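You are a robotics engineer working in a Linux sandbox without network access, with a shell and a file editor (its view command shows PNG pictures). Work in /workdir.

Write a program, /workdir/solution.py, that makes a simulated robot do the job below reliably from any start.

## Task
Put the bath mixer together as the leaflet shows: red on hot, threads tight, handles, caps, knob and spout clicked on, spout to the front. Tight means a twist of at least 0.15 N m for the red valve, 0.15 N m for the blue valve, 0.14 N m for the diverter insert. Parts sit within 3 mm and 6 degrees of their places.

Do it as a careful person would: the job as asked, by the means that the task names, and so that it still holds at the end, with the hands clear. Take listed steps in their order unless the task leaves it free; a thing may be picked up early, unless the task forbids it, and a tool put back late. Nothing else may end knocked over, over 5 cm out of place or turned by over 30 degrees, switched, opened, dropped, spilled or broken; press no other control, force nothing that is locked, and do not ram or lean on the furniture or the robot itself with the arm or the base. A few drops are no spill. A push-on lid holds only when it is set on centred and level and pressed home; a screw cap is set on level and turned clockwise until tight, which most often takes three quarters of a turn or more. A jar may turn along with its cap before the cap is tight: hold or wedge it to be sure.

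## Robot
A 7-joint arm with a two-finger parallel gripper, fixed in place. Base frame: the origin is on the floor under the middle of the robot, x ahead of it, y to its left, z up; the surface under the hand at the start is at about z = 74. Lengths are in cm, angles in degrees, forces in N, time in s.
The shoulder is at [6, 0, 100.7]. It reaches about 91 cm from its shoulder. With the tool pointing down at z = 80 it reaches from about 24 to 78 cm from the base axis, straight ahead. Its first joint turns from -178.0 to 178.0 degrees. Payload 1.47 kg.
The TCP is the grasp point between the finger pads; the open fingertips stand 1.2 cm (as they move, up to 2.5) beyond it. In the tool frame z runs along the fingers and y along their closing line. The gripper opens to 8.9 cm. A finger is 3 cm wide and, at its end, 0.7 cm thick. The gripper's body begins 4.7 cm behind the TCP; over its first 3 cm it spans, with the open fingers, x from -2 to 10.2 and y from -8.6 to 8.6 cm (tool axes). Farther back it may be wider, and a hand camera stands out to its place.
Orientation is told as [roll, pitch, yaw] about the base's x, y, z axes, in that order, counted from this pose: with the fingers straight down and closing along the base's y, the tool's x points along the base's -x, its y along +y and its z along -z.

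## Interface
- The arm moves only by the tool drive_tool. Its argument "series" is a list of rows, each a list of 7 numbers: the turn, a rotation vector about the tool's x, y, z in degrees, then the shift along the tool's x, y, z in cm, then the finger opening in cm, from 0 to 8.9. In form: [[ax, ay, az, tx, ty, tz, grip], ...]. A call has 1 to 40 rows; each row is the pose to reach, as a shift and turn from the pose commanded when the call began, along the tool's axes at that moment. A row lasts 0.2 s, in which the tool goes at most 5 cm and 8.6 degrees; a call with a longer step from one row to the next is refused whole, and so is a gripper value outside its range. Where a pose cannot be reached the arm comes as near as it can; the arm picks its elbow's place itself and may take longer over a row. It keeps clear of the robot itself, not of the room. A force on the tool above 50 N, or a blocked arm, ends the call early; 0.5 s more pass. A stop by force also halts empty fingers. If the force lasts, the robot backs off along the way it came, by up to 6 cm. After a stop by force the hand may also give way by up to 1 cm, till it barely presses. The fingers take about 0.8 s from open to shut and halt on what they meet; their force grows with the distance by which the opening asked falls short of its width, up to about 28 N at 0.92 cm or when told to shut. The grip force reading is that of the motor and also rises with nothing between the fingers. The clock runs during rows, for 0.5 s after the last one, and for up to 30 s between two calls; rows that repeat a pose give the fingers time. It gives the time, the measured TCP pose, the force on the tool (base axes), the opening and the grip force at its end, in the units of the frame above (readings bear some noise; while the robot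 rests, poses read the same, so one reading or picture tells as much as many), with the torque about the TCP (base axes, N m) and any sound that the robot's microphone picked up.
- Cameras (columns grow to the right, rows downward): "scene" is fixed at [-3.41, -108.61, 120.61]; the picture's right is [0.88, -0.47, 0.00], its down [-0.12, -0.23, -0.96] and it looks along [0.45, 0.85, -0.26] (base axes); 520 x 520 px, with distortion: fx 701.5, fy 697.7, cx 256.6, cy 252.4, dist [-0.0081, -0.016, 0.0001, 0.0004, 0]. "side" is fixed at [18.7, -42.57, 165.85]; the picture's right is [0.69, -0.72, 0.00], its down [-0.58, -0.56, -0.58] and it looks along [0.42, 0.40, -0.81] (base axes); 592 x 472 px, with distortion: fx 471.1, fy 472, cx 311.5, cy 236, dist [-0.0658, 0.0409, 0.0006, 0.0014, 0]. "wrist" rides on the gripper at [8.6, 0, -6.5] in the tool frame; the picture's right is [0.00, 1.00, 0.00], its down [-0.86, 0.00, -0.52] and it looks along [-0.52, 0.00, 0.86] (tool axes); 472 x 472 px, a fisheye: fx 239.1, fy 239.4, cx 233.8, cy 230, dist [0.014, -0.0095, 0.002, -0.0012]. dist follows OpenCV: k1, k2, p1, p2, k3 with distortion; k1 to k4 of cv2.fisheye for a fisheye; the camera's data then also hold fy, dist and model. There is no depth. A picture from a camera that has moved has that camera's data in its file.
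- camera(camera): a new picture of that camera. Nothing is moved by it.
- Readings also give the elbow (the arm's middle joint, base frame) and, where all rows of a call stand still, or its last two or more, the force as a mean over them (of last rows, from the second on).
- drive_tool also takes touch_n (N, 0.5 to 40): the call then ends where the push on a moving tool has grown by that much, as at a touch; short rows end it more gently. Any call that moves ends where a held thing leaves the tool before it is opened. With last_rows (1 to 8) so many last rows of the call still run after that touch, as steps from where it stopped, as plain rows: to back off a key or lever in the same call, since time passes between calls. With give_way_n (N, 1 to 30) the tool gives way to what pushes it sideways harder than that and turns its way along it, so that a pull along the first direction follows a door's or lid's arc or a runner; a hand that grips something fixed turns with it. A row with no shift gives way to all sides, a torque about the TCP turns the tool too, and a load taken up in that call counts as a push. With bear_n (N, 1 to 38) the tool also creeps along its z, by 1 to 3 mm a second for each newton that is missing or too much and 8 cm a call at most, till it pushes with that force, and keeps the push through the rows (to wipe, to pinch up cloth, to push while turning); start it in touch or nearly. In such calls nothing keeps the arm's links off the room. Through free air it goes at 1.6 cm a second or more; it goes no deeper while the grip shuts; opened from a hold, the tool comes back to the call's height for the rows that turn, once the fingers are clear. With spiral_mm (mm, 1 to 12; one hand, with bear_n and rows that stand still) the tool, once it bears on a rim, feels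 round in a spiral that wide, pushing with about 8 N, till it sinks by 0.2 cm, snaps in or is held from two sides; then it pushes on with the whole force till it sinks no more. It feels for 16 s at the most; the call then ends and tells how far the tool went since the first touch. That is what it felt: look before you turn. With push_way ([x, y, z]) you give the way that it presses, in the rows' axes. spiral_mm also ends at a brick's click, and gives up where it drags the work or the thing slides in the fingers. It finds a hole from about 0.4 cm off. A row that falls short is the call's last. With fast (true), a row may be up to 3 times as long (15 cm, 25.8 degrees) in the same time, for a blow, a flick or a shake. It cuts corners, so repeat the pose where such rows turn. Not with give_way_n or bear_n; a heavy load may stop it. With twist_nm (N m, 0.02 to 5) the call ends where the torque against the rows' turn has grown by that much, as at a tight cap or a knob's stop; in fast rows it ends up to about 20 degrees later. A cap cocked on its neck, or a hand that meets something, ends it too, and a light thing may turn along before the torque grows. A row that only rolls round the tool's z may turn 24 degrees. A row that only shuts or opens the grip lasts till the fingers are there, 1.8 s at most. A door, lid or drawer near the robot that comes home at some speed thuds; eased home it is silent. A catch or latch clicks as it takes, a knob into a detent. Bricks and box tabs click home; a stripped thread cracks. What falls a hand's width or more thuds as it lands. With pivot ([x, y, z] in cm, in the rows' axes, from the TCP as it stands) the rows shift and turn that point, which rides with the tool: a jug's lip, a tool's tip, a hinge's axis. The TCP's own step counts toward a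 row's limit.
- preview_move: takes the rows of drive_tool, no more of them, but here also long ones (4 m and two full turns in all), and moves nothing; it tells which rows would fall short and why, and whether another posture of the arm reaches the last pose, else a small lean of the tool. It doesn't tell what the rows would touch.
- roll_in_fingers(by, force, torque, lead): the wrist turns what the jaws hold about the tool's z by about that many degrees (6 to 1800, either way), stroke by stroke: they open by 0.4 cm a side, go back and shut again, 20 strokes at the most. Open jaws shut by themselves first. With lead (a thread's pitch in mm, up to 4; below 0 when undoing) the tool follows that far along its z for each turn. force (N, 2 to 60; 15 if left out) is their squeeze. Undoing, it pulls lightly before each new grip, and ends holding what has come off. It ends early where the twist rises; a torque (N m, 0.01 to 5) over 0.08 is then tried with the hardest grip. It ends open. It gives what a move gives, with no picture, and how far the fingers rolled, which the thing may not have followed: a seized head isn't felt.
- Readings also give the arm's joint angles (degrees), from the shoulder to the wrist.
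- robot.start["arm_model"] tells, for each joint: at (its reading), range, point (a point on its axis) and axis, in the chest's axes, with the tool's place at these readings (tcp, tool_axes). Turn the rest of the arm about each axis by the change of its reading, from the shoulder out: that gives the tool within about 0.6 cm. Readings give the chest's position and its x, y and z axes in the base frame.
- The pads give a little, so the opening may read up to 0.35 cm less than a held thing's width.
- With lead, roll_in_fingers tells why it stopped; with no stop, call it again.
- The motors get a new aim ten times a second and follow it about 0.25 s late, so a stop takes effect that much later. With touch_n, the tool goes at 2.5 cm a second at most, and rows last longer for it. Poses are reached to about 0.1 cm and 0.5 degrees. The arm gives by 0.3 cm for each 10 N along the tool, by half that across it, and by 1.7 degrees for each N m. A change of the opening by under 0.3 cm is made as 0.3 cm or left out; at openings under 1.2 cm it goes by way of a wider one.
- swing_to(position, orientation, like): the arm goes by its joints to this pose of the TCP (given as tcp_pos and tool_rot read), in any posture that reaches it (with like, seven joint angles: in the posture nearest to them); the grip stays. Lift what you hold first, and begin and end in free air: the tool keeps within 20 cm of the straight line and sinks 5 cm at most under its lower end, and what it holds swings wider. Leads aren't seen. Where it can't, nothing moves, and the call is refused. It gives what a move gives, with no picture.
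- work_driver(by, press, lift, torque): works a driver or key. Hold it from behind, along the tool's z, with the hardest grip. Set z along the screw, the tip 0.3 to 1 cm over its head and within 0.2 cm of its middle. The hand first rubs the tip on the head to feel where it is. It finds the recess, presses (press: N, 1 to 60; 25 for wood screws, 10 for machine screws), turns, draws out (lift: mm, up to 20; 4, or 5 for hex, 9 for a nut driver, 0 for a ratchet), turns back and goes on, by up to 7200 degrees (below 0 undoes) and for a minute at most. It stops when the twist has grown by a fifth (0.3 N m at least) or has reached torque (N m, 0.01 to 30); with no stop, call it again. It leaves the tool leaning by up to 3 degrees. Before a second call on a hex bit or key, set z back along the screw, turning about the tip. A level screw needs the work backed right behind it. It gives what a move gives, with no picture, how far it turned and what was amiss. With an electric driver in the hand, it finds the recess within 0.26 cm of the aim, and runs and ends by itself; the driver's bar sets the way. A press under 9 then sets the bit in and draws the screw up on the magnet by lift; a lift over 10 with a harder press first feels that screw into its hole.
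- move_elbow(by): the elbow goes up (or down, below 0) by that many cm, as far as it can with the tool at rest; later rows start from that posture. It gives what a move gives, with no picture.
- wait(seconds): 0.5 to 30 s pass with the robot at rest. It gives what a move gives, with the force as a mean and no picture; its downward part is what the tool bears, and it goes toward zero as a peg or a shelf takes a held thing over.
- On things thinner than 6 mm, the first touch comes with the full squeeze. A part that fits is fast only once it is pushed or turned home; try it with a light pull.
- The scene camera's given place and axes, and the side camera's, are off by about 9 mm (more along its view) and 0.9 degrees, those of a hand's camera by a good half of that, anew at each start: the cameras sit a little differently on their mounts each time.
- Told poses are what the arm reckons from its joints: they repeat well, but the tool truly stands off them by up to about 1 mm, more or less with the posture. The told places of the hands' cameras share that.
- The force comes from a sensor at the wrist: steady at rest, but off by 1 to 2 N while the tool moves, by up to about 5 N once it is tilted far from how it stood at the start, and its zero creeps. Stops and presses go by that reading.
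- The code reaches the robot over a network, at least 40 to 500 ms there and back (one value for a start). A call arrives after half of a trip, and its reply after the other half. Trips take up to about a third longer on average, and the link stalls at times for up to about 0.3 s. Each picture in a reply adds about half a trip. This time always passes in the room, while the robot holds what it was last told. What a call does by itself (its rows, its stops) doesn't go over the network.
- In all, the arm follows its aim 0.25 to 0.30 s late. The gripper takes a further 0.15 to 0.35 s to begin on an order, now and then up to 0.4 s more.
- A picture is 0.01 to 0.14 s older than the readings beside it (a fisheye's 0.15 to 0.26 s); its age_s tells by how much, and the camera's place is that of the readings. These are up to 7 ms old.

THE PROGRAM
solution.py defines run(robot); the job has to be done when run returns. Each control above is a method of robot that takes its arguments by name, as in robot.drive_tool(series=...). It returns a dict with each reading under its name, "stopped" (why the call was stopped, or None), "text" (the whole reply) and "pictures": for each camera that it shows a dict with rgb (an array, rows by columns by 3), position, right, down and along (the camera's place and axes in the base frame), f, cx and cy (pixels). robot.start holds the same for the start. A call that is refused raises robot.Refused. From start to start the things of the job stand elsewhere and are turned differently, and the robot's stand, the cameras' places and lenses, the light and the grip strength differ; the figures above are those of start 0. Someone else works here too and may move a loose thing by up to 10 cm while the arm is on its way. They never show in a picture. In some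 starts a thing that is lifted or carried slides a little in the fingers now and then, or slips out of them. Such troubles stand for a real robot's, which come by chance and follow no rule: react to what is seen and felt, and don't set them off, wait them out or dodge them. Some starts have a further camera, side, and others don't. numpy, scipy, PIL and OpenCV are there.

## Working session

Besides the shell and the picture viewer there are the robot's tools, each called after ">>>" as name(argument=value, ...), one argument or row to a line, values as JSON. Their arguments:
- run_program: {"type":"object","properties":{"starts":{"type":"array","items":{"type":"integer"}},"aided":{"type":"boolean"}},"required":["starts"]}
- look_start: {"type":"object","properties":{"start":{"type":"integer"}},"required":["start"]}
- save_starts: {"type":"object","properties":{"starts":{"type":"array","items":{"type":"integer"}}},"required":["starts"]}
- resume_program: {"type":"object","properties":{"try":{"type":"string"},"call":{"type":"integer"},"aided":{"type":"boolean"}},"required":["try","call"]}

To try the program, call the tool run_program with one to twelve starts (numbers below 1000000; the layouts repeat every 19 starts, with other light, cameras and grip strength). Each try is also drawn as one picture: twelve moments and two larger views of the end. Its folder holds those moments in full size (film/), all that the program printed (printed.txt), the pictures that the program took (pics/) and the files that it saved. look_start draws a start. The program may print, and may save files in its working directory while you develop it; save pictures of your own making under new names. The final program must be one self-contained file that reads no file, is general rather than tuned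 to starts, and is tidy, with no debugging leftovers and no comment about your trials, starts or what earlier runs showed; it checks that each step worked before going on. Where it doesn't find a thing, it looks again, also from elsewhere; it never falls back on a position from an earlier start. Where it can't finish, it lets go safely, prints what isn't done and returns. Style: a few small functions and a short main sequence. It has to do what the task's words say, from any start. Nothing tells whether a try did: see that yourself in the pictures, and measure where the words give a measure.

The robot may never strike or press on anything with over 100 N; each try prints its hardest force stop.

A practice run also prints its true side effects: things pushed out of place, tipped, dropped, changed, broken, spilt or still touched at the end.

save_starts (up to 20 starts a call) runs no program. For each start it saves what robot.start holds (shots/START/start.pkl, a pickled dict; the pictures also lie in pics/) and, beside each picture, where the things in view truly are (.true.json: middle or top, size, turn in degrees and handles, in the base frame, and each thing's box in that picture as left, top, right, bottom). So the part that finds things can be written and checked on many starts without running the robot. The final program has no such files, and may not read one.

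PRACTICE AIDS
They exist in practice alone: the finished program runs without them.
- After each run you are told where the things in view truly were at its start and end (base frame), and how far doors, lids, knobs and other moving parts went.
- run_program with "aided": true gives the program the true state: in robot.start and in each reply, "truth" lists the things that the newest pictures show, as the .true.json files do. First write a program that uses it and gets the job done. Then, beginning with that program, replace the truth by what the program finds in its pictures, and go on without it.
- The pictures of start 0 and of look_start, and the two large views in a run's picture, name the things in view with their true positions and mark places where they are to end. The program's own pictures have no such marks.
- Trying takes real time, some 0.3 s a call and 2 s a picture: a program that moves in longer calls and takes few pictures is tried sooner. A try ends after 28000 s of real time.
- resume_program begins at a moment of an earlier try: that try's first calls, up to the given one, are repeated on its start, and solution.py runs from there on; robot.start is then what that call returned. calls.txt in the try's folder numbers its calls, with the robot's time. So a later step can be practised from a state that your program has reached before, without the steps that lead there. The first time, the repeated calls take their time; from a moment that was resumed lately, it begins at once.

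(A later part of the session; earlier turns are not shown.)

```bash
cd /workdir/src; cat p2_see.py p3_find.py
```

```text
# ---------------------------------------------------------------- pictures

EXPECTED = np.eye(7, 6)
EXPECTED[[RED, BLUE], [BLUE, RED]] = -2
ZERO, UNIT = 128, 64            # how layers are kept in bytes


def ramp(values, low, high):
    return np.clip((values - low) / (high - low), 0, 1)


def blur(image, sigma):
    return cv2.GaussianBlur(image, (0, 0), sigma)


def colour_layers(image):
    """How well each pixel fits each colour; the table has been scaled to (1, 1, 1)."""
    hue, saturation, value = cv2.split(cv2.cvtColor(image, cv2.COLOR_RGB2HSV))
    saturation = saturation * value / (value + 0.1)
    grey, around = ramp(saturation, .4, .25), cv2.morphologyEx(blur(value, 1), cv2.MORPH_OPEN, np.ones((45, 45)))

    def near(middle, width):
        return ramp(abs(wrap(hue - middle)), width + 8, width)

    return [near(0, 12) * ramp(saturation, .25, .45), near(220, 25) * ramp(saturation, .25, .45),
            near(42, 14) * ramp(saturation, .5, .7), near(34, 12) * ramp(saturation, .25, .4),
            ramp(value, 1.4, 1.8) * grey, ramp(value / (around + 0.1), 1.2, 1.8) * grey]


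def edge_layers(image):
    """The direction of the edge at each pixel, as a vector of twice its angle whose length saturates."""
    image = blur(np.log(image + 0.3), 0.6)
    du, dv = (cv2.Sobel(image, -1, *order, scale=1 / 8) for order in ((1, 0), (0, 1)))
    energy = (du * du + dv * dv).sum(2)
    damping = np.sqrt(energy + 1e-6) * (np.sqrt(blur(energy, 2)) + 0.05) * 1.3
    return [(dv * dv - du * du).sum(2) / damping, -2 * (du * dv).sum(2) / damping]


class View:
    """A wrist picture with its camera, turned into layers of evidence for colours and edges."""

    def __init__(self, picture, tool, opening):
        self.picture, self.tool, self.opening = picture, tool, opening
        self.told = frame(picture['position'], np.array([picture[k] for k in ('right', 'down', 'along')]).T)
        self.pose = self.told
        self.scale = np.array([picture['f'], picture['fy']], np.float32)
        self.centre = np.array([picture['cx'], picture['cy']], np.float32)

    def stretch(self, angle):
        square = angle * angle
        k = [float(k) for k in self.picture['dist']]
        return 1 + square * (k[0] + square * (k[1] + square * (k[2] + square * k[3])))

    def pixels(self, points):
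        local = np.float32(points - self.pose[:3, 3]) @ np.float32(self.pose[:3, :3])
        radius = np.hypot(local[..., 0], local[..., 1]) + np.float32(1e-9)
        angle = np.arctan2(radius, local[..., 2])
        return local[..., :2] * (angle * self.stretch(angle) / radius)[..., None] * self.scale + self.centre

    def rays(self, pixels):
        """Directions in the camera's own axes."""
        flat = (pixels - self.centre) / self.scale
        angle = bent = np.linalg.norm(flat, axis=-1, keepdims=True)
        for _ in range(5):
            angle = bent / self.stretch(angle)
        return np.concatenate([unit(flat) * np.sin(angle), np.cos(angle)], -1)

    def develop(self, mount):
        """Applies the camera's true mounting and works out the layers."""
        self.pose = self.told @ mount
        rgb = self.picture['rgb'].astype(np.float32)
        self.grid = self.rays(np.dstack(np.indices(rgb.shape[:2])[::-1])[2::4, 2::4] - 0.5)
        self.depth = self.clear = self.depth_of(hand_boxes(self.opening)[:9], self.tool) * (self.grid[..., 2] > 0.54)
        down = -(self.grid @ self.pose[2, :3])
        table = rgb[2::4, 2::4][(self.clear > 99) & (down > min(.7, down.max() - .2))]
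        table = table[np.ptp(table, axis=1) < 0.25 * table.max(1)]
        image = rgb / np.median(table[table.sum(1) <= np.percentile(table.sum(1), 70)], axis=0) / 1.05
        self.sharp = cv2.convertScaleAbs(cv2.merge(colour_layers(image) + edge_layers(image)), alpha=UNIT, beta=ZERO)
        self.soft = blur(self.sharp, 2)
        return self

    def depth_of(self, boxes, pose):
        """For every fourth pixel, how far the camera sees before one of the boxes is in the way, over the table."""
        inside = np.linalg.inv(pose) @ self.pose
        crossings = (boxes[:, :, None, None] - inside[:3, 3]) / (self.grid @ inside[:3, :3].T + 1e-9)
        enter, leave = crossings.min(1).max(-1), crossings.max(1).min(-1)
        hit = (enter < leave) & (enter > 0) & (self.pose[2, 3] + enter * (self.grid @ self.pose[2, :3]) > TABLE)
        return cv2.erode(np.where(hit, enter, 999).min(0).astype(np.float32), np.ones((3, 3)))

    def cells(self, points):
        cell = np.floor((self.pixels(points) + 0.5) / 4).astype(np.int16)
        inside = ((cell >= 0) & (cell < self.clear.shape[::-1])).all(-1)
        return cell[..., 1] * inside, cell[..., 0] * inside

    def distance(self, points):
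        return np.linalg.norm(points - self.pose[:3, 3].astype(points.dtype), axis=-1)

    def shade(self, known):
        """Notes what the known things hide. Nothing counts in front of the leaflet, whose drawings mislead."""
        depth, cloud = np.full_like(self.clear, 999), cloud_of(known)
        np.minimum.at(depth, self.cells(cloud), self.distance(cloud) + 1.5)
        self.depth = np.minimum(self.clear, cv2.morphologyEx(depth, cv2.MORPH_OPEN, np.ones((3, 3))))
        if 'leaflet' in known:
            self.depth *= self.depth_of(STAND, known['leaflet'] @ spun(27, Y)) == 999

    def sees(self, points):
        return self.distance(points) < self.depth[self.cells(points)]

    def sample(self, layers, points, beyond=0):
        return cv2.remap(layers, self.pixels(points), None, cv2.INTER_LINEAR, borderValue=[beyond] * 4)


def decoded(layers):
    return (layers.astype(np.float32) - ZERO) / UNIT


def calibrate(views):
    """How the camera sits on its mount: the correction under which rays to matched features meet."""
    sift = cv2.SIFT_create(contrastThreshold=0.01)
    features = [sift.detectAndCompute(cv2.cvtColor(v.picture['rgb'], cv2.COLOR_RGB2GRAY), None) for v in views]
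    spots = [cv2.KeyPoint_convert(keys) - 0.25 for keys, _ in features]
    pairs = []
    for i, j in itertools.combinations(range(len(views)), 2):
        for best, second in cv2.BFMatcher().knnMatch(features[i][1], features[j][1], k=2):
            a, b = spots[i][best.queryIdx], spots[j][best.trainIdx]
            if best.distance < 0.7 * second.distance and np.linalg.norm(a - b) > 5:
                pairs.append((i, j, a, b))
    first, second, a, b = map(np.array, zip(*pairs))
    a, b, told = views[0].rays(a), views[0].rays(b), np.array([v.told for v in views])

    def misses(x):
        poses = told @ frame(x[:3], turn(x[3:]))
        one, two = np.einsum('nij,nj->ni', poses[first, :3, :3], a), np.einsum('nij,nj->ni', poses[second, :3, :3], b)
        base = unit(poses[second, :3, 3] - poses[first, :3, 3])
        across = np.cross(base, one), np.cross(base, two)
        return (across[0] * two).sum(1) / np.linalg.norm(np.hstack(across), axis=1) * views[0].scale[0]

    x = np.zeros(6)
    for scale in (5, 2, 1, .3):
        x = least_squares(misses, x, loss='cauchy', f_scale=scale).x
    if DEBUG: print(len(a), (abs(misses(x)) < .5).sum(), x.round(2))
    return frame(x[:3], turn(x[3:]))


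def template(view, shape, pose, count):
    """Points of the shape that the view should show, and for each the weight of every layer."""
    eye = placed(np.linalg.inv(pose), view.pose[:3, 3])
    sight = unit(eye - shape.facets.mean(1))
    facing = (sight * shape.normals).sum(1)
    mirrored = (2 * facing[:, None] * shape.normals - sight) @ pose[2, :3]
    shows = (facing > 0) & (shape.colours != DARK) & ((shape.colours != CHROME) | (mirrored > 0))
    left, right = facing[shape.sides.T] > 0
    drawn = ((left != right) | (left & shape.sharp)) * (0.25 + shows[shape.sides].any(1))
    start, along = shape.edges[:, 0], shape.edges[:, 1] - shape.edges[:, 0]
    edge, share = draw_lots(drawn * np.linalg.norm(np.cross(along, unit(start - eye)), axis=1), 2 * count)
    on_edges = start[edge] + share[:, None] * along[edge]
    step = view.pixels(placed(pose, on_edges + 0.1 * unit(along[edge]))) - view.pixels(placed(pose, on_edges))
    angle = 2 * np.arctan2(step[:, 1], step[:, 0])
    facet, _ = draw_lots(np.maximum(facing, 0) * (shows + 1e-3) * (1 + (shape.colours <= BLUE)) * shape.areas, count)
    points, weights = np.vstack([on_edges, shape.spots(facet)]), np.zeros((3 * count, 8), np.float32)
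    bare = ~shape.hides(points, eye, facing > 0)
    weights[:-count, 6:] = np.stack([np.cos(angle), np.sin(angle)], 1) / (1 + bare[:-count].sum())
    weights[-count:, :6] = EXPECTED[shape.colours[facet]] * 0.5 / (1 + bare[-count:].sum())
    seen = bare & view.sees(placed(pose, points))
    return points[seen], weights[seen], seen.sum() / (1 + bare.sum())


def scorer(views, shape, pose, count):
    """A function that rates poses near the given one, from about 0 (nothing there) to about 1 (a perfect match)."""
    middle = placed(pose, shape.middle)
    near = sorted(views, key=lambda v: v.distance(middle) + 99 * (not v.sees(middle + Z)))[:5]
    parts = [(v, min(1, 25 / v.distance(middle)) ** 2, *template(v, shape, pose, count)) for v in near]
    total = 0.2 + sum(worth * share for _, worth, _, _, share in parts)

    def rate(poses, soft=False):
        score = np.zeros(len(poses))
        for view, worth, points, weights, share in parts:
            if share:
                spots = points @ poses[:, :3, :3].transpose(0, 2, 1) + poses[:, None, :3, 3]
                values = decoded(view.sample(view.soft if soft else view.sharp, spots, ZERO))
                score += worth * values.reshape(len(poses), -1) @ weights.ravel()
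        return score / total
    return rate


def nudged(pose, axes, steps):
    """The pose shifted along and turned about the axes by each row of (x, y, z, turn vector)."""
    moves = np.tile(np.eye(4), (len(steps), 1, 1))
    moves[:, :3, :3], moves[:, :3, 3] = turn(steps[:, 3:]), steps[:, :3]
    return axes @ moves @ np.linalg.inv(axes) @ pose


def fit(views, shape, pose, freedom, rough=False, axes=None):
    """Improves a pose within about the freedom (x, y, z, turn vector). Returns its score and the pose."""
    rate = scorer(views, shape, pose, 25 if rough else 80)
    axes = frame(placed(pose, shape.middle)) if axes is None else axes
    chance, free = np.random.default_rng(0), np.count_nonzero(freedom)
    best = np.zeros((1, 6))
    for spread in np.geomspace(1, 0.2 if rough else 0.06, free + (0 if rough else 4)):
        steps = np.vstack([best, np.resize(best, (25 * free, 6)) + spread * chance.normal(0, freedom, (25 * free, 6))])
        scores = rate(nudged(pose, axes, steps), rough)
        best = steps[np.argsort(-scores)[:4]]
    return scores.max(), nudged(pose, axes, best)[0]


# ---------------------------------------------------------------- finding things

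SPACE = np.stack(np.meshgrid(np.arange(23, 95, .5), np.arange(-66, 66, .5), np.arange(.5, 13, .5) + TABLE, indexing='ij'), -1).astype(np.float32)
FLOOR = SPACE[:, :, 0] - .5 * Z
HOLDER_SEAT = frame((3.8, 0, 1))
LOOSE = np.array([.4, .4, .4, 7, 7, 7])


def cloud_of(known):
    return np.vstack([np.zeros((0, 3))] + [placed(pose, SHAPES[name].cloud) for name, pose in known.items()])


def cell_of(points):
    return np.clip(np.round((points - SPACE[0, 0, 0]) * 2).astype(int), 0, np.array(SPACE.shape[:3]) - 1)


def agreement(views, colour, points):
    """How well the views agree on a colour (for chrome: on edges and lights) at the points."""
    total, worth, flat = 0, 0.1, points.reshape(len(points), -1, 3)
    for view in views:
        layer = decoded(view.soft[..., colour])
        if colour == CHROME:
            edges = np.linalg.norm(decoded(view.sharp[..., 6:]), axis=-1)
            layer = blur(edges, 1) * (1 - decoded(view.soft[..., WOOD])) + layer / 3
        weight = view.sees(flat) * np.minimum(1, 25 / view.distance(flat)) ** 3
        total, worth = total + weight * np.sqrt(abs(view.sample(layer, flat))), worth + weight
    return ((total / worth) ** 2).reshape(points.shape[:-1])


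def peaks(strength, count):
    index = np.flatnonzero((strength == maximum_filter(strength, 7)) & (strength > 0.01))
    return np.unravel_index(index[np.argsort(-strength.ravel()[index])[:count]], strength.shape)


def hints(views, colour, height, radius, count, cloud):
    """Free places on the table over which something of the colour shows."""
    free = np.ones(FLOOR.shape[:2], np.uint8)
    free[tuple(cell_of(cloud[cloud[:, 2] < TABLE + 3.5]).T[:2])] = 0
    return FLOOR[peaks(blur(agreement(views, colour, FLOOR + height * Z) * cv2.erode(free, np.ones((3, 3))), radius * 2), count)]


def resting(shape, spot, rotation):
    """The pose of a shape that is turned so and rests on the spot."""
    middle, lowest = placed(rotation, shape.middle), placed(rotation, shape.cloud)[:, 2].min()
    return shifted(rotation, spot - [middle[0], middle[1], lowest])


def rest_poses(thing, spot, tilts):
    """The ways in which a thing can rest on the spot at these tilts."""
    step = 12 if thing.colour == WOOD else 30
    return [resting(thing.shape, spot, spun(yaw) @ spun(tilt, Y))
            for tilt in tilts for yaw in range(0, 360 if tilt % 180 else max(thing.repeat, 1), step)]


def best_of(fits, count):
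    """The best (score, pose) pairs, leaving out near copies."""
    kept = []
    for score, pose in sorted(fits, key=lambda found: -found[0]):
        if len(kept) < count and not any(apart(pose, other) < 0.8 and pose[:3, 2] @ other[:3, 2] > .9 for _, other in kept):
            kept.append((score, pose))
    return kept


def search(views, shape, starts, reach, freedom):
    """The best fits within reach of the given poses; a freedom in z lets them leave their level."""
    grid, freedom = np.arange(-reach, reach + 0.1, max(0.4, reach / 20)), np.array(freedom)
    steps, fits = np.array([(x, y, z, 0, 0, 0) for x in grid for y in grid for z in (grid if freedom[2] else [0])]), []
    for start in starts:
        poses = nudged(start, np.eye(4), steps)
        scores = scorer(views, shape, start, 25)(poses, soft=True)
        fits.append((scores.max(), poses[scores.argmax()]))
    fits = [fit(views, shape, pose, freedom, rough=True) for _, pose in best_of(fits, 20 if freedom[2] else 10)]
    return [fit(views, shape, pose, freedom / 2.5) for _, pose in best_of(fits, 8 if freedom[2] else 5)]


def likeliest(shape, fits, cloud):
    """The best (score, pose), given that things tend to lie low but sink neither into the table nor into each other."""
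    tree, rated = cKDTree(cloud), []
    for score, pose in fits:
        points = placed(pose, shape.cloud[::7])
        lowest = points[:, 2].min()
        inside = tree.query(points[points[:, 2] > lowest + .45], distance_upper_bound=.4)[0] < .4
        aloft = np.interp(lowest - TABLE, [1, 2.2, 3.2, 4], [0, .1, .15, .35])
        rated.append((score - inside.mean() - aloft - np.mean(points[:, 2] < TABLE - .3), pose))
    return max(rated, key=lambda found: found[0], default=(0, None))


def other_rests(views, thing, pose, tilts, cloud, doubt=0):
    """Fits at these tilts on whatever lies under the pose, their scores lessened by the doubt."""
    x, y, z = placed(pose, thing.shape.middle)
    ground = cloud[(np.linalg.norm(cloud[:, :2] - [x, y], axis=1) < .5) & (cloud[:, 2] < z), 2].max(initial=TABLE)
    fits = search(views, thing.shape, rest_poses(thing, np.array([x, y, ground]), tilts), .8, [.4, .4, 0, 0, 0, 8])
    return [(score - doubt, pose) for score, pose in fits]


def find(views, name, known):
    """Looks for a thing that rests on the table or in its holder, among those already known. Returns (score, pose)."""
    thing, shape, cloud = THINGS[name], SHAPES[name], cloud_of(known)
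    if name == 'mixer':
        starts = [resting(shape, spot, spun(yaw)) for spot in hints(views, WOOD, 2.2, 4, 3, cloud) for yaw in (-6, 0, 6)]
        found = search(views, shape, starts, 10, [.5, .5, 0, 0, 0, 3])
    elif name == 'leaflet':
        starts = [frame((82, 0, TABLE)) @ spun(yaw) for yaw in range(-25, 26, 5)]
        found = search(views, shape, starts, 20, [.5, .5, 0, 0, 0, 3])
    elif name == 'spout':
        starts = [known[holder] @ spun(yaw) @ HOLDER_SEAT for holder in {'spout holder'} & set(known) for yaw in (0, 180)]
        found = search(views, shape, starts, .4, [.5, .5, 0, 0, 0, 3])
        if found and likeliest(shape, found, cloud)[0] < 0.5:
            found += hunt(views, name, known, placed(known['spout holder'], 4 * Z))
    else:
        size = np.ptp(shape.cloud, axis=0)
        spots = hints(views, thing.colour, 1.2 if thing.tilts[0] else size[2] * .7, min(size[:2]) / 3,
                      10 if thing.colour == CHROME else 5, cloud)
        starts = [pose for spot in spots for pose in rest_poses(thing, spot, thing.tilts[:1])]
        found = search(views, shape, starts, 4 if thing.colour == WOOD else 1.6, [.5, .5, 0, 0, 0, 8 * (len(starts) > len(spots))])
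        if found and thing.tilts[1:]:
            found += other_rests(views, thing, likeliest(shape, found, cloud)[1], thing.tilts[1:], cloud, 0.05)
    return likeliest(shape, found, cloud)


def presence(views, colour, known, box):
    """For the cells in a box of the space, how much speaks for something new of the colour; low cells are likelier."""
    volume, taken = np.zeros((2, *SPACE.shape[:3]), np.float32)
    volume[box] = agreement(views, colour, SPACE[box])
    taken[tuple(cell_of(cloud_of(known)).T)] = 1
    return volume * (1 - maximum_filter(taken, (5, 5, 1))) * (1 - (SPACE[..., 2] - TABLE) / 30)


def orientations(repeat):
    tilts, yaws = np.degrees(np.arccos(np.linspace(1, -1, 160))), np.arange(160) * 137.5
    return np.array([spun(yaw) @ spun(tilt, Y) @ spun(spin) for tilt, yaw in zip(tilts, yaws) for spin in range(0, repeat or 1, 18)])


def hunt(views, name, known, spot):
    """The best fits for a thing near the spot, however it is turned."""
    thing, shape = THINGS[name], SHAPES[name]
    volume = presence(views, thing.colour, known, tuple(map(slice, cell_of(spot - 15), cell_of(spot + 15))))
    facets, _ = draw_lots(shape.areas * (shape.colours == thing.colour), 40)
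    marks = shape.spots(facets) - 0.5 * shape.normals[facets]
    anchor = marks[np.argmin(np.linalg.norm(marks - shape.middle, axis=1))]
    near = np.linalg.norm(SPACE - spot, axis=-1) < np.ptp(shape.cloud, axis=0).max() / 2 + 1
    anchors, starts = SPACE[near][np.argsort(-volume[near])[:900:3]], []
    for rotation in orientations(thing.repeat):
        points = anchors[:, None] + placed(rotation, marks - anchor)
        scores = (volume[tuple(cell_of(points).T)].T * (points[..., 2] > TABLE)).mean(1)
        starts.append((scores.max(), shifted(rotation, anchors[scores.argmax()] - placed(rotation, anchor))))
    return search(views, shape, [pose for _, pose in sorted(starts, key=lambda s: -s[0])[:200]], 0.8, LOOSE)


def suspects(views, name, known):
    """Where a thing that is not in its usual pose may be: the best (score, pose) pairs."""
    volume = presence(views, THINGS[name].colour, known, np.s_[:])
    spots = SPACE[peaks(gaussian_filter(volume, 2), 6 if THINGS[name].colour == CHROME else 3)]
    fits = [likeliest(SHAPES[name], hunt(views, name, known, spot), cloud_of(known)) for spot in spots]
    return best_of([found for found in fits if found[0] > 0.1], 3)


def in_fixtures(views, thing, fixtures):
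    """For each of the poses in which a fixture would hold a thing, the best fit however the thing is turned in it."""
    return [max(search(views, thing.shape, [fixture @ spun(yaw) for yaw in range(0, thing.repeat or 1, 10)], 0,
                       [.2, .2, 0, 0, 0, 6 * (thing.repeat > 0)]), key=lambda found: found[0]) for fixture in fixtures]


def examine(views, name, pose, known, fixtures):
    """The best (score, pose) near a pose, from close views. Resting, or sitting in a fixture, wins if about as good."""
    thing, shape, cloud, middle = THINGS[name], SHAPES[name], cloud_of(known), placed(pose, SHAPES[name].middle)
    score, free = likeliest(shape, hunt(views, name, known, middle) + [fit(views, shape, pose, LOOSE / 2)], cloud)
    fits = [(score - 0.06, fit(views, shape, free, LOOSE / 5)[1])]
    if name != 'spout':
        fits.append(likeliest(shape, other_rests(views, thing, free, thing.tilts, cloud), cloud))
    fits += [fit(views, shape, held, [.1, .1, .15, 0, 0, 2]) for _, held in
             in_fixtures(views, thing, [fixture for fixture in fixtures if apart(fixture, pose) < 2])]
    if DEBUG: [DEBUG.found(name, *f, tag='  option') for f in fits]
    return max(fits, key=lambda found: found[0])


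def hot_side(views, mixer):
    """1 if the red label is on the mixer's +y side and the blue one on the other, else -1."""
    face = np.array([[(-5, y, z) for y in np.arange(-11, 11.1, .25)] for z in np.arange(.6, 1.7, .25)])
    facing = [view for view in views if placed(np.linalg.inv(mixer), view.pose[:3, 3])[0] < -8]
    red, blue = (agreement(facing, colour, placed(mixer, face)) for colour in (RED, BLUE))
    if DEBUG: DEBUG.say('hot', len(facing), [round(float(c[face[..., 1] * s > 0].mean()), 3) for c in (red, blue) for s in (1, -1)])
    return 1 if ((red - blue) * np.sign(face[..., 1])).sum() >= 0 else -1


def find_all(views, known, before, names=THINGS):
    """Adds to the known things those that are still where they were before, then all others that the views show."""
    known = dict(known)
    for name, pose in before.items():
        if name not in known and fit(views, SHAPES[name], pose, [.1, .1, 0, 0, 0, 0])[0] > 0.4:
            known[name] = pose
    for name in names:
        if name not in known:
            score, pose = find(views, name, known)
            if DEBUG: DEBUG.found(name, score, pose)
            if score > 0.25:
                known[name] = pose
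        if name in ('mixer', 'spout'):
            for view in views:
                view.shade(known)
    return known
```

```bash
cd /workdir/src; cat p4_arm.py p5_plan.py
```

```text
# ---------------------------------------------------------------- the arm

LEVEL = np.diag([-1.0, 1.0, -1.0])
GIVE = 0.075                    # of the arm along the tool, for each newton
CAMERA, SIGHT = np.array([8.6, 0, -6.5]), np.array([-.52, 0, .86])


def pointing(yaw, lean=0):
    """A tool that points down with its camera toward the yaw, the fingers leaning toward the camera's side."""
    return spun(yaw) @ spun(-lean, Y) @ spun(180, X)


def outward(position):
    return bearing(position - 6 * X)


class Setback(Exception):
    """A step did not work."""


class Arm:
    def __init__(self, robot):
        self.robot, self.model = robot, robot.start['arm_model']
        self.chest = frame(robot.start['chest position'], np.array(robot.start['chest axes']).T)
        self.asked, self.held, self.snaps = 8.9, 0, 0
        self.note(robot.start)

    def note(self, reply):
        rotation = Rotation.from_euler('xyz', reply['tool_rot'], degrees=True).as_matrix() @ LEVEL
        self.pose, self.joints = frame(reply['tcp_pos'], rotation), np.array(reply['joint angles'])
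        self.opening, self.force, self.stopped = reply['opening'], np.array(reply['ft_force']), reply['stopped'] or ''
        self.snaps += 'snap' in str(reply.get('heard'))
        if DEBUG: DEBUG.note(reply)
        if self.held and (self.opening < self.held - 0.45 or 'left the tool' in self.stopped):
            self.held = 0
            raise Setback('it slipped out of the fingers')
        return reply

    def forward(self, joints):
        """The tool's pose at these joint angles, with a point and the direction of each joint's axis."""
        pose, points, axes = self.chest, [], []
        turns = turn(np.array(self.model['axis']) * (joints - self.model['at'])[:, None])
        for point, axis, rotation in zip(np.array(self.model['point']), self.model['axis'], turns):
            points.append(placed(pose, point))
            axes.append(pose[:3, :3] @ axis)
            pose = pose @ frame(point - rotation @ point, rotation)
        return pose @ frame(self.model['tcp'], np.array(self.model['tool_axes']).T), np.array(points), np.array(axes)

    def solve(self, goal, joints):
        """Joint angles near the given ones that reach the goal without swivelling the elbow, or None."""
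        for _ in range(20):
            pose, points, axes = self.forward(joints)
            error = np.r_[(goal - pose)[:3, 3] / 30, np.radians(turn_vector(goal[:3, :3] @ pose[:3, :3].T))]
            if np.linalg.norm(error) < 2e-3 or joints[3] < 28:
                break
            slopes = np.vstack([np.cross(axes, pose[:3, 3] - points).T / 30, axes.T]) * [1, 1, 0, 1, 1, 1, 1]
            change = slopes.T @ np.linalg.solve(slopes @ slopes.T + 1e-3 * np.eye(6), error)
            joints = joints + np.clip(np.degrees(change), -20, 20)
        return joints if np.linalg.norm(error) < 0.015 and joints[3] > 34 else None

    def posture(self, goal, spare=3):
        """Joint angles that reach the goal with the elbow up, the wrist unflipped and degrees to spare, or None."""
        swivel, (low, high) = outward(placed(goal, -25 * Z)), np.array(self.model['range']).T
        for bend in (60, -60):
            joints = self.solve(goal, np.array([swivel, 20, 0, 110, 0, bend, wrap(swivel - bearing(goal[:3, 1]) - 90)]))
            if joints is not None:
                joints[6] = wrap(joints[6])
                if np.r_[joints - low, high - joints, 123 - abs(joints[4]), joints[3] - 29].min() > spare:
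                    return joints
        return None

    def swing(self, goal, joints):
        """Goes by the joints, in stages short enough to keep to the way that was checked."""
        count = int(1 + np.max(abs(joints - self.joints) / [90, 60, 90, 60, 70, 70, 200]))
        for stage, angles in enumerate(np.linspace(self.joints, joints, count + 1)[1:], 1):
            pose = goal if stage == count else self.forward(angles)[0]
            told = Rotation.from_matrix(pose[:3, :3] @ LEVEL).as_euler('xyz', degrees=True)
            try:
                self.note(self.robot.swing_to(position=pose[:3, 3].tolist(), orientation=told.tolist(), like=angles.tolist()))
            except self.robot.Refused:
                count_rows = int(min(37, 3 + abs(angles - self.joints).sum() / 8))
                way = [self.forward(between)[0] for between in np.linspace(self.joints, angles, count_rows)[1:-1]]
                self.drive([self.step_to(between) for between in [*way, pose, pose]])
            if apart(self.pose, pose) > 1:
                raise Setback('the arm was stopped on its way')

    def step_to(self, goal):
        change = np.linalg.inv(self.pose) @ goal
        return np.r_[turn_vector(change[:3, :3]), change[:3, 3]]

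    def drive(self, rows, **options):
        return self.note(self.robot.drive_tool(series=[[*map(float, row), self.asked] for row in rows], **options))

    def go(self, goal, step=3.0, **options):
        """Moves in a straight line. Tells whether the tool got there."""
        move = self.step_to(goal)
        count = int(min(39, 1 + max(np.linalg.norm(move[:3]) / 8, np.linalg.norm(move[3:]) / step)))
        self.drive(np.minimum(np.arange(1, count + 2) / count, 1)[:, None] * move, **options)
        return apart(self.pose, goal) < 0.2

    def rise(self, height):
        self.go(shifted(self.pose, height * Z), step=1.5)

    def feel(self, goal, force=4, step=0.5):
        """Moves gently until it gets there (True) or has been stopped twice at the same place (False)."""
        for _ in range(5):
            before = self.pose
            if self.go(goal, step, touch_n=force):
                return True
            if apart(self.pose, before) < 0.12:
                break
        return False

    def bear_down(self, force, slant, rocks):
        """Presses on what the tool touches, with a share to the side, until it clicks or has been rocked at full force."""
        start, rocked = self.pose, 0
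        for _ in range(30):
            missing = force - np.linalg.norm(self.force)
            rocked += missing < 1.5
            if self.snaps or rocked > rocks or apart(self.pose, start) > 0.9:
                break
            depth, share = np.clip(missing * GIVE, -0.1, 0.3), slant + 0.1 * (rocked > 0) * heading(60 * rocked)
            astray = self.force * (X + Y) + (self.force[2] + depth / GIVE) * share
            shift = 0.03 * astray - depth * (Z + 0.25 * heading(outward(self.pose[:3, 3])))
            self.drive(np.outer([.33, .66, 1, 1, 1], np.r_[0, 0, 0, shift @ self.pose[:3, :3]]))

    def jaws(self, opening):
        self.asked, self.held = float(np.clip(opening, 0, 8.9)), 0
        self.drive(np.zeros((2, 6)))

    def view(self):
        view = View(self.robot.camera(camera='wrist')['pictures']['wrist'], self.pose, self.opening)
        if DEBUG: DEBUG.view(view)
        return view


# ---------------------------------------------------------------- planning grips and ways

CORNERS = np.array(list(itertools.product((0, 1), repeat=3)))
RELEASE = 1.0
PAD = np.array([(x, 0, -depth) for x in np.arange(-1.3, 1.35, .1) for depth in np.arange(.2, 2.5, .1)])


def clearance(tool, boxes, cloud, floor=TABLE):
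    """The least distance, up to 3 cm, from boxes on the tool to the cloud and (but for the fingers) to the table."""
    local = (cloud - tool[:3, 3]) @ tool[:3, :3]
    local = local[((local > boxes.min((0, 1)) - 3) & (local < boxes.max((0, 1)) + 3)).all(1)]
    outside = np.maximum(np.maximum(boxes[:, :1] - local, local - boxes[:, 1:]), 0)
    lowest = placed(tool, boxes[4:, CORNERS, [0, 1, 2]])[..., 2].min() - floor
    return min(np.sqrt((outside ** 2).sum(-1).min(initial=9)), lowest - 0.5)


def backed(tool, distance):
    """The tool drawn off what its open fingers are around: upward, but along the pads."""
    return shifted(tool, distance * unit(Z - tool[2, 1] * tool[:3, 1] - abs(tool[2, 1]) * tool[:3, 2]))


def awkwardness(arm, tool, opening, cloud):
    """How poor a pose of the hand is for want of room, there and on the way in; infinite if it is impossible."""
    gap = 1
    for rise in (0, 2, 5):
        gap = min(gap, clearance(backed(tool, rise), hand_boxes(opening), cloud))
        if gap < 0.15:
            return np.inf
    joints, above = arm.posture(tool, 8), arm.posture(backed(tool, 5), 7)
    if joints is None or above is None or abs(joints - above).max() > 60:
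        return np.inf
    return 5 * (1 - gap) ** 2 + (joints[6] / 200) ** 2 + max(0, 45 - joints[3]) / 5


def tilt_of(pose):
    return np.degrees(np.arccos(np.clip(pose[..., 2, 2], -1, 1)))


def strain(tool):
    """The cost of a tool that does not point straight down."""
    slant, roll = 180 - tilt_of(tool), abs(tool[..., 2, 1])
    return slant / 30 + (slant / 40) ** 2 + np.maximum(slant - 76, 0) / 8 + 3 * roll + 5 * roll ** 2


def sag(shape, hold, pose):
    """The cost of a hold in which a thing's weight would turn it between the pads."""
    lever = pose[..., 2, :3] @ np.cross(shape.balance - hold.pose[:3, 3], hold.pose[:3, 1])
    return (lever * shape.areas.sum() / 200) ** 4


def pad_places(shape, hold, lean, low):
    """How the pads can lie on a hold without meeting anything wider: costs, tool poses and the fingertips' corners."""
    axes, tip = hold.pose @ pointing(0, lean), finger_reach(hold.width)
    half, body = abs(hold.span @ pointing(0, lean)[:3, :3]), placed(np.linalg.inv(axes), shape.cloud[::3])
    wide = body[abs(abs(body[:, 1]) - hold.width / 2 - 1.2) < 1.03] + PAD[:, None]
    margin = np.minimum(-PAD[:, 2] - half[2], 1.5 - abs(PAD[:, 0]) - half[0])
    corners = placed(axes, np.array([(x, y * (hold.width / 2 + 1.2), 0) for x in (-1.5, 1.5) for y in (-1, 1)]) - PAD[:, None])
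    fits = (margin > 0.05) & (corners[..., 2].min(1) > low) & ~((abs(wide[..., 0]) < 1.88) & (wide[..., 2] < .2)).any(1)
    tools = np.tile(axes, (len(PAD), 1, 1))
    tools[:, :3, 3] = placed(axes, -PAD - tip * Z)
    costs = 2 * (1 - np.minimum(margin, 1)) ** 2 + 0.1 * abs(PAD[:, 0]) + 0.1 * abs(PAD[:, 2] + 1.1)
    return costs[fits], tools[fits], corners[fits], np.round(PAD[fits, 0] / 1.2)


def grips(thing, pose, holds, low, doubt=0):
    """Ways to take a thing: (cost, hold, the thing's pose, the tool's pose in the thing's frame)."""
    floor, found = placed(pose, thing.shape.cloud)[:, 2].min(), []
    if thing.repeat == 0 and abs(pose[2, 2]) < 0.999:
        pose = pose @ spun(bearing(-pose[2, :2]))
    copies = np.array([pose @ spun(angle) for angle in range(0, 360, thing.repeat or 15)])
    for hold, lean in itertools.product(holds, np.arange(-180, 180, 7.5)):
        strains = strain(copies @ hold.pose @ pointing(0, lean))
        if strains.min() < 8:
            costs, tools, corners, zones = pad_places(thing.shape, hold, lean, low)
            for copy, extra in zip(copies[strains < 8], strains[strains < 8]):
                free = placed(copy, corners)[..., 2].min(1, initial=999) > floor + 0.2
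                for zone in set(zones[free]):
                    best = np.argmin(np.where(free & (zones == zone), costs, np.inf))
                    found.append((costs[best] + extra + doubt, hold, copy, tools[best]))
    return found


@dataclass
class Plan:
    cost: float = np.inf
    hold: Hold = None
    opening: float = 0          # on the way down
    grip: np.ndarray = None     # the tool's pose in the thing's frame
    pose: np.ndarray = None     # of the thing, before
    goal: np.ndarray = None     # of the thing, afterwards


def plan(arm, shape, ways, goals, cloud, goal_cloud):
    """The best of the ways to take a thing and set it down at one of the goals, which are (cost, pose)."""
    best, rated, (extras, goals) = Plan(), {}, map(np.array, zip(*goals))
    for cost, hold, pose, grip in sorted(ways, key=lambda way: way[0]):
        width, totals = hold.width, cost + extras + strain(goals @ grip) + sag(shape, hold, goals) + sag(shape, hold, pose)
        if totals.min() > min(best.cost - 0.2, 34) or clearance(grip, hand_boxes(width)[4:], shape.cloud, -99) < 0.2:
            continue
        extra, opening = min((extra + awkwardness(arm, pose @ grip, width + play, cloud), width + play)
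                             for play, extra in ((1.6, 0), (0.9, 0.4)))
        for index in np.argsort(totals):
            if totals[index] + extra < best.cost:
                key = tuple(np.round(goals[index] @ grip * 10).ravel())
                if key not in rated:
                    rated[key] = awkwardness(arm, goals[index] @ grip, width + RELEASE, goal_cloud)
                if totals[index] + extra + rated[key] < best.cost:
                    best = Plan(totals[index] + extra + rated[key], hold, opening, grip, pose, goals[index])
    return best


def roomy_spot(cloud, near):
    """A place on the table that is easy to reach, well away from the cloud and not needlessly far."""
    spots = FLOOR[(abs(np.hypot(FLOOR[..., 0], FLOOR[..., 1]) - 52) < 6) & (abs(FLOOR[..., 1]) < 38)]
    low, high = (cKDTree(cloud[cloud[:, 2] > TABLE + height, :2]).query(spots[:, :2])[0] for height in (0, 4))
    return spots[np.argmax(np.minimum(low, 9) + np.minimum(high, 22) / 3 - np.linalg.norm(spots - near, axis=1) / 30)]


def ways_to_lie(name, pose, spot):
    """(cost, pose) for laying a part on the spot: the nearer it gets to its usual way of resting, the better."""
    thing, now, goals = THINGS[name], tilt_of(pose), []
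    if name == 'spout':
        turns = [(19, spun(95, Y) @ spun(side)) for side in (90, -90)]
    else:
        usual = thing.tilts[0]
        tilts = [(0, usual), (25, now)] + [(3 + tilt / 15, tilt) for tilt in np.arange(15, 91, 7.5) if tilt < now - 30 and not usual]
        turns = [(cost, spun(tilt, Y) @ spun(spin)) for cost, tilt in tilts for spin in range(0, 360, 45 if thing.repeat else 180)]
    for cost, rotation in turns:
        lying = resting(thing.shape, np.zeros(3), rotation)
        goals += [(cost + (lying[2, 2] < .9) * abs(wrap(yaw - outward(spot))) / 45, shifted(spun(yaw) @ lying, spot))
                  for yaw in range(0, 360, 15)]
    return goals


def lifts(arm, pose, joints):
    """The pose and ever higher ones over it, drawn in toward the robot if need be, each with its joint angles."""
    found, inward = [(pose, joints)], -heading(outward(pose[:3, 3]))
    for height in (2, 4, 7, 10, 13, 17, 21):
        for shift in (0, 2, 4, 7, 11):
            lifted = shifted(pose, height * Z + min(shift, height - 2) * inward)
            joints = arm.solve(lifted, found[-1][1])
            if joints is not None and abs(joints - found[-1][1]).max() < 45 and abs(joints[6]) < 172:
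                found.append((lifted, joints))
                break
    return found


def travel(arm, goal, cloud, load=()):
    """Takes the hand, and the boxes of its load, to the goal by the lowest way that clears the cloud and small parts."""
    boxes, joints = np.array([*hand_boxes(arm.opening), *load]), arm.posture(goal)
    if joints is None:
        raise Setback('a place is out of reach')

    def clear(angles):
        tool = arm.forward(angles)[0]
        return placed(tool, boxes[:, CORNERS, [0, 1, 2]])[..., 2].min() > TABLE + 3.2 and clearance(tool, boxes, cloud) > 1.8

    ends = [[lift for lift in lifts(arm, *end) if clear(lift[1])] for end in ((arm.pose, arm.joints), (goal, joints))]
    ways = sorted(itertools.product(*ends), key=lambda way: way[0][0][2, 3] ** 9 + way[1][0][2, 3] ** 9)
    for (start, first), (end, last) in ways:
        if all(map(clear, np.linspace(first, last, int(3 + abs(last - first).max() / 4)))):
            if apart(start, arm.pose) > 0.5:
                arm.go(start)
            arm.swing(end, last)
            if apart(end, goal) > 0.5:
                arm.go(goal)
            return
    raise Setback('there is no clear way')
```

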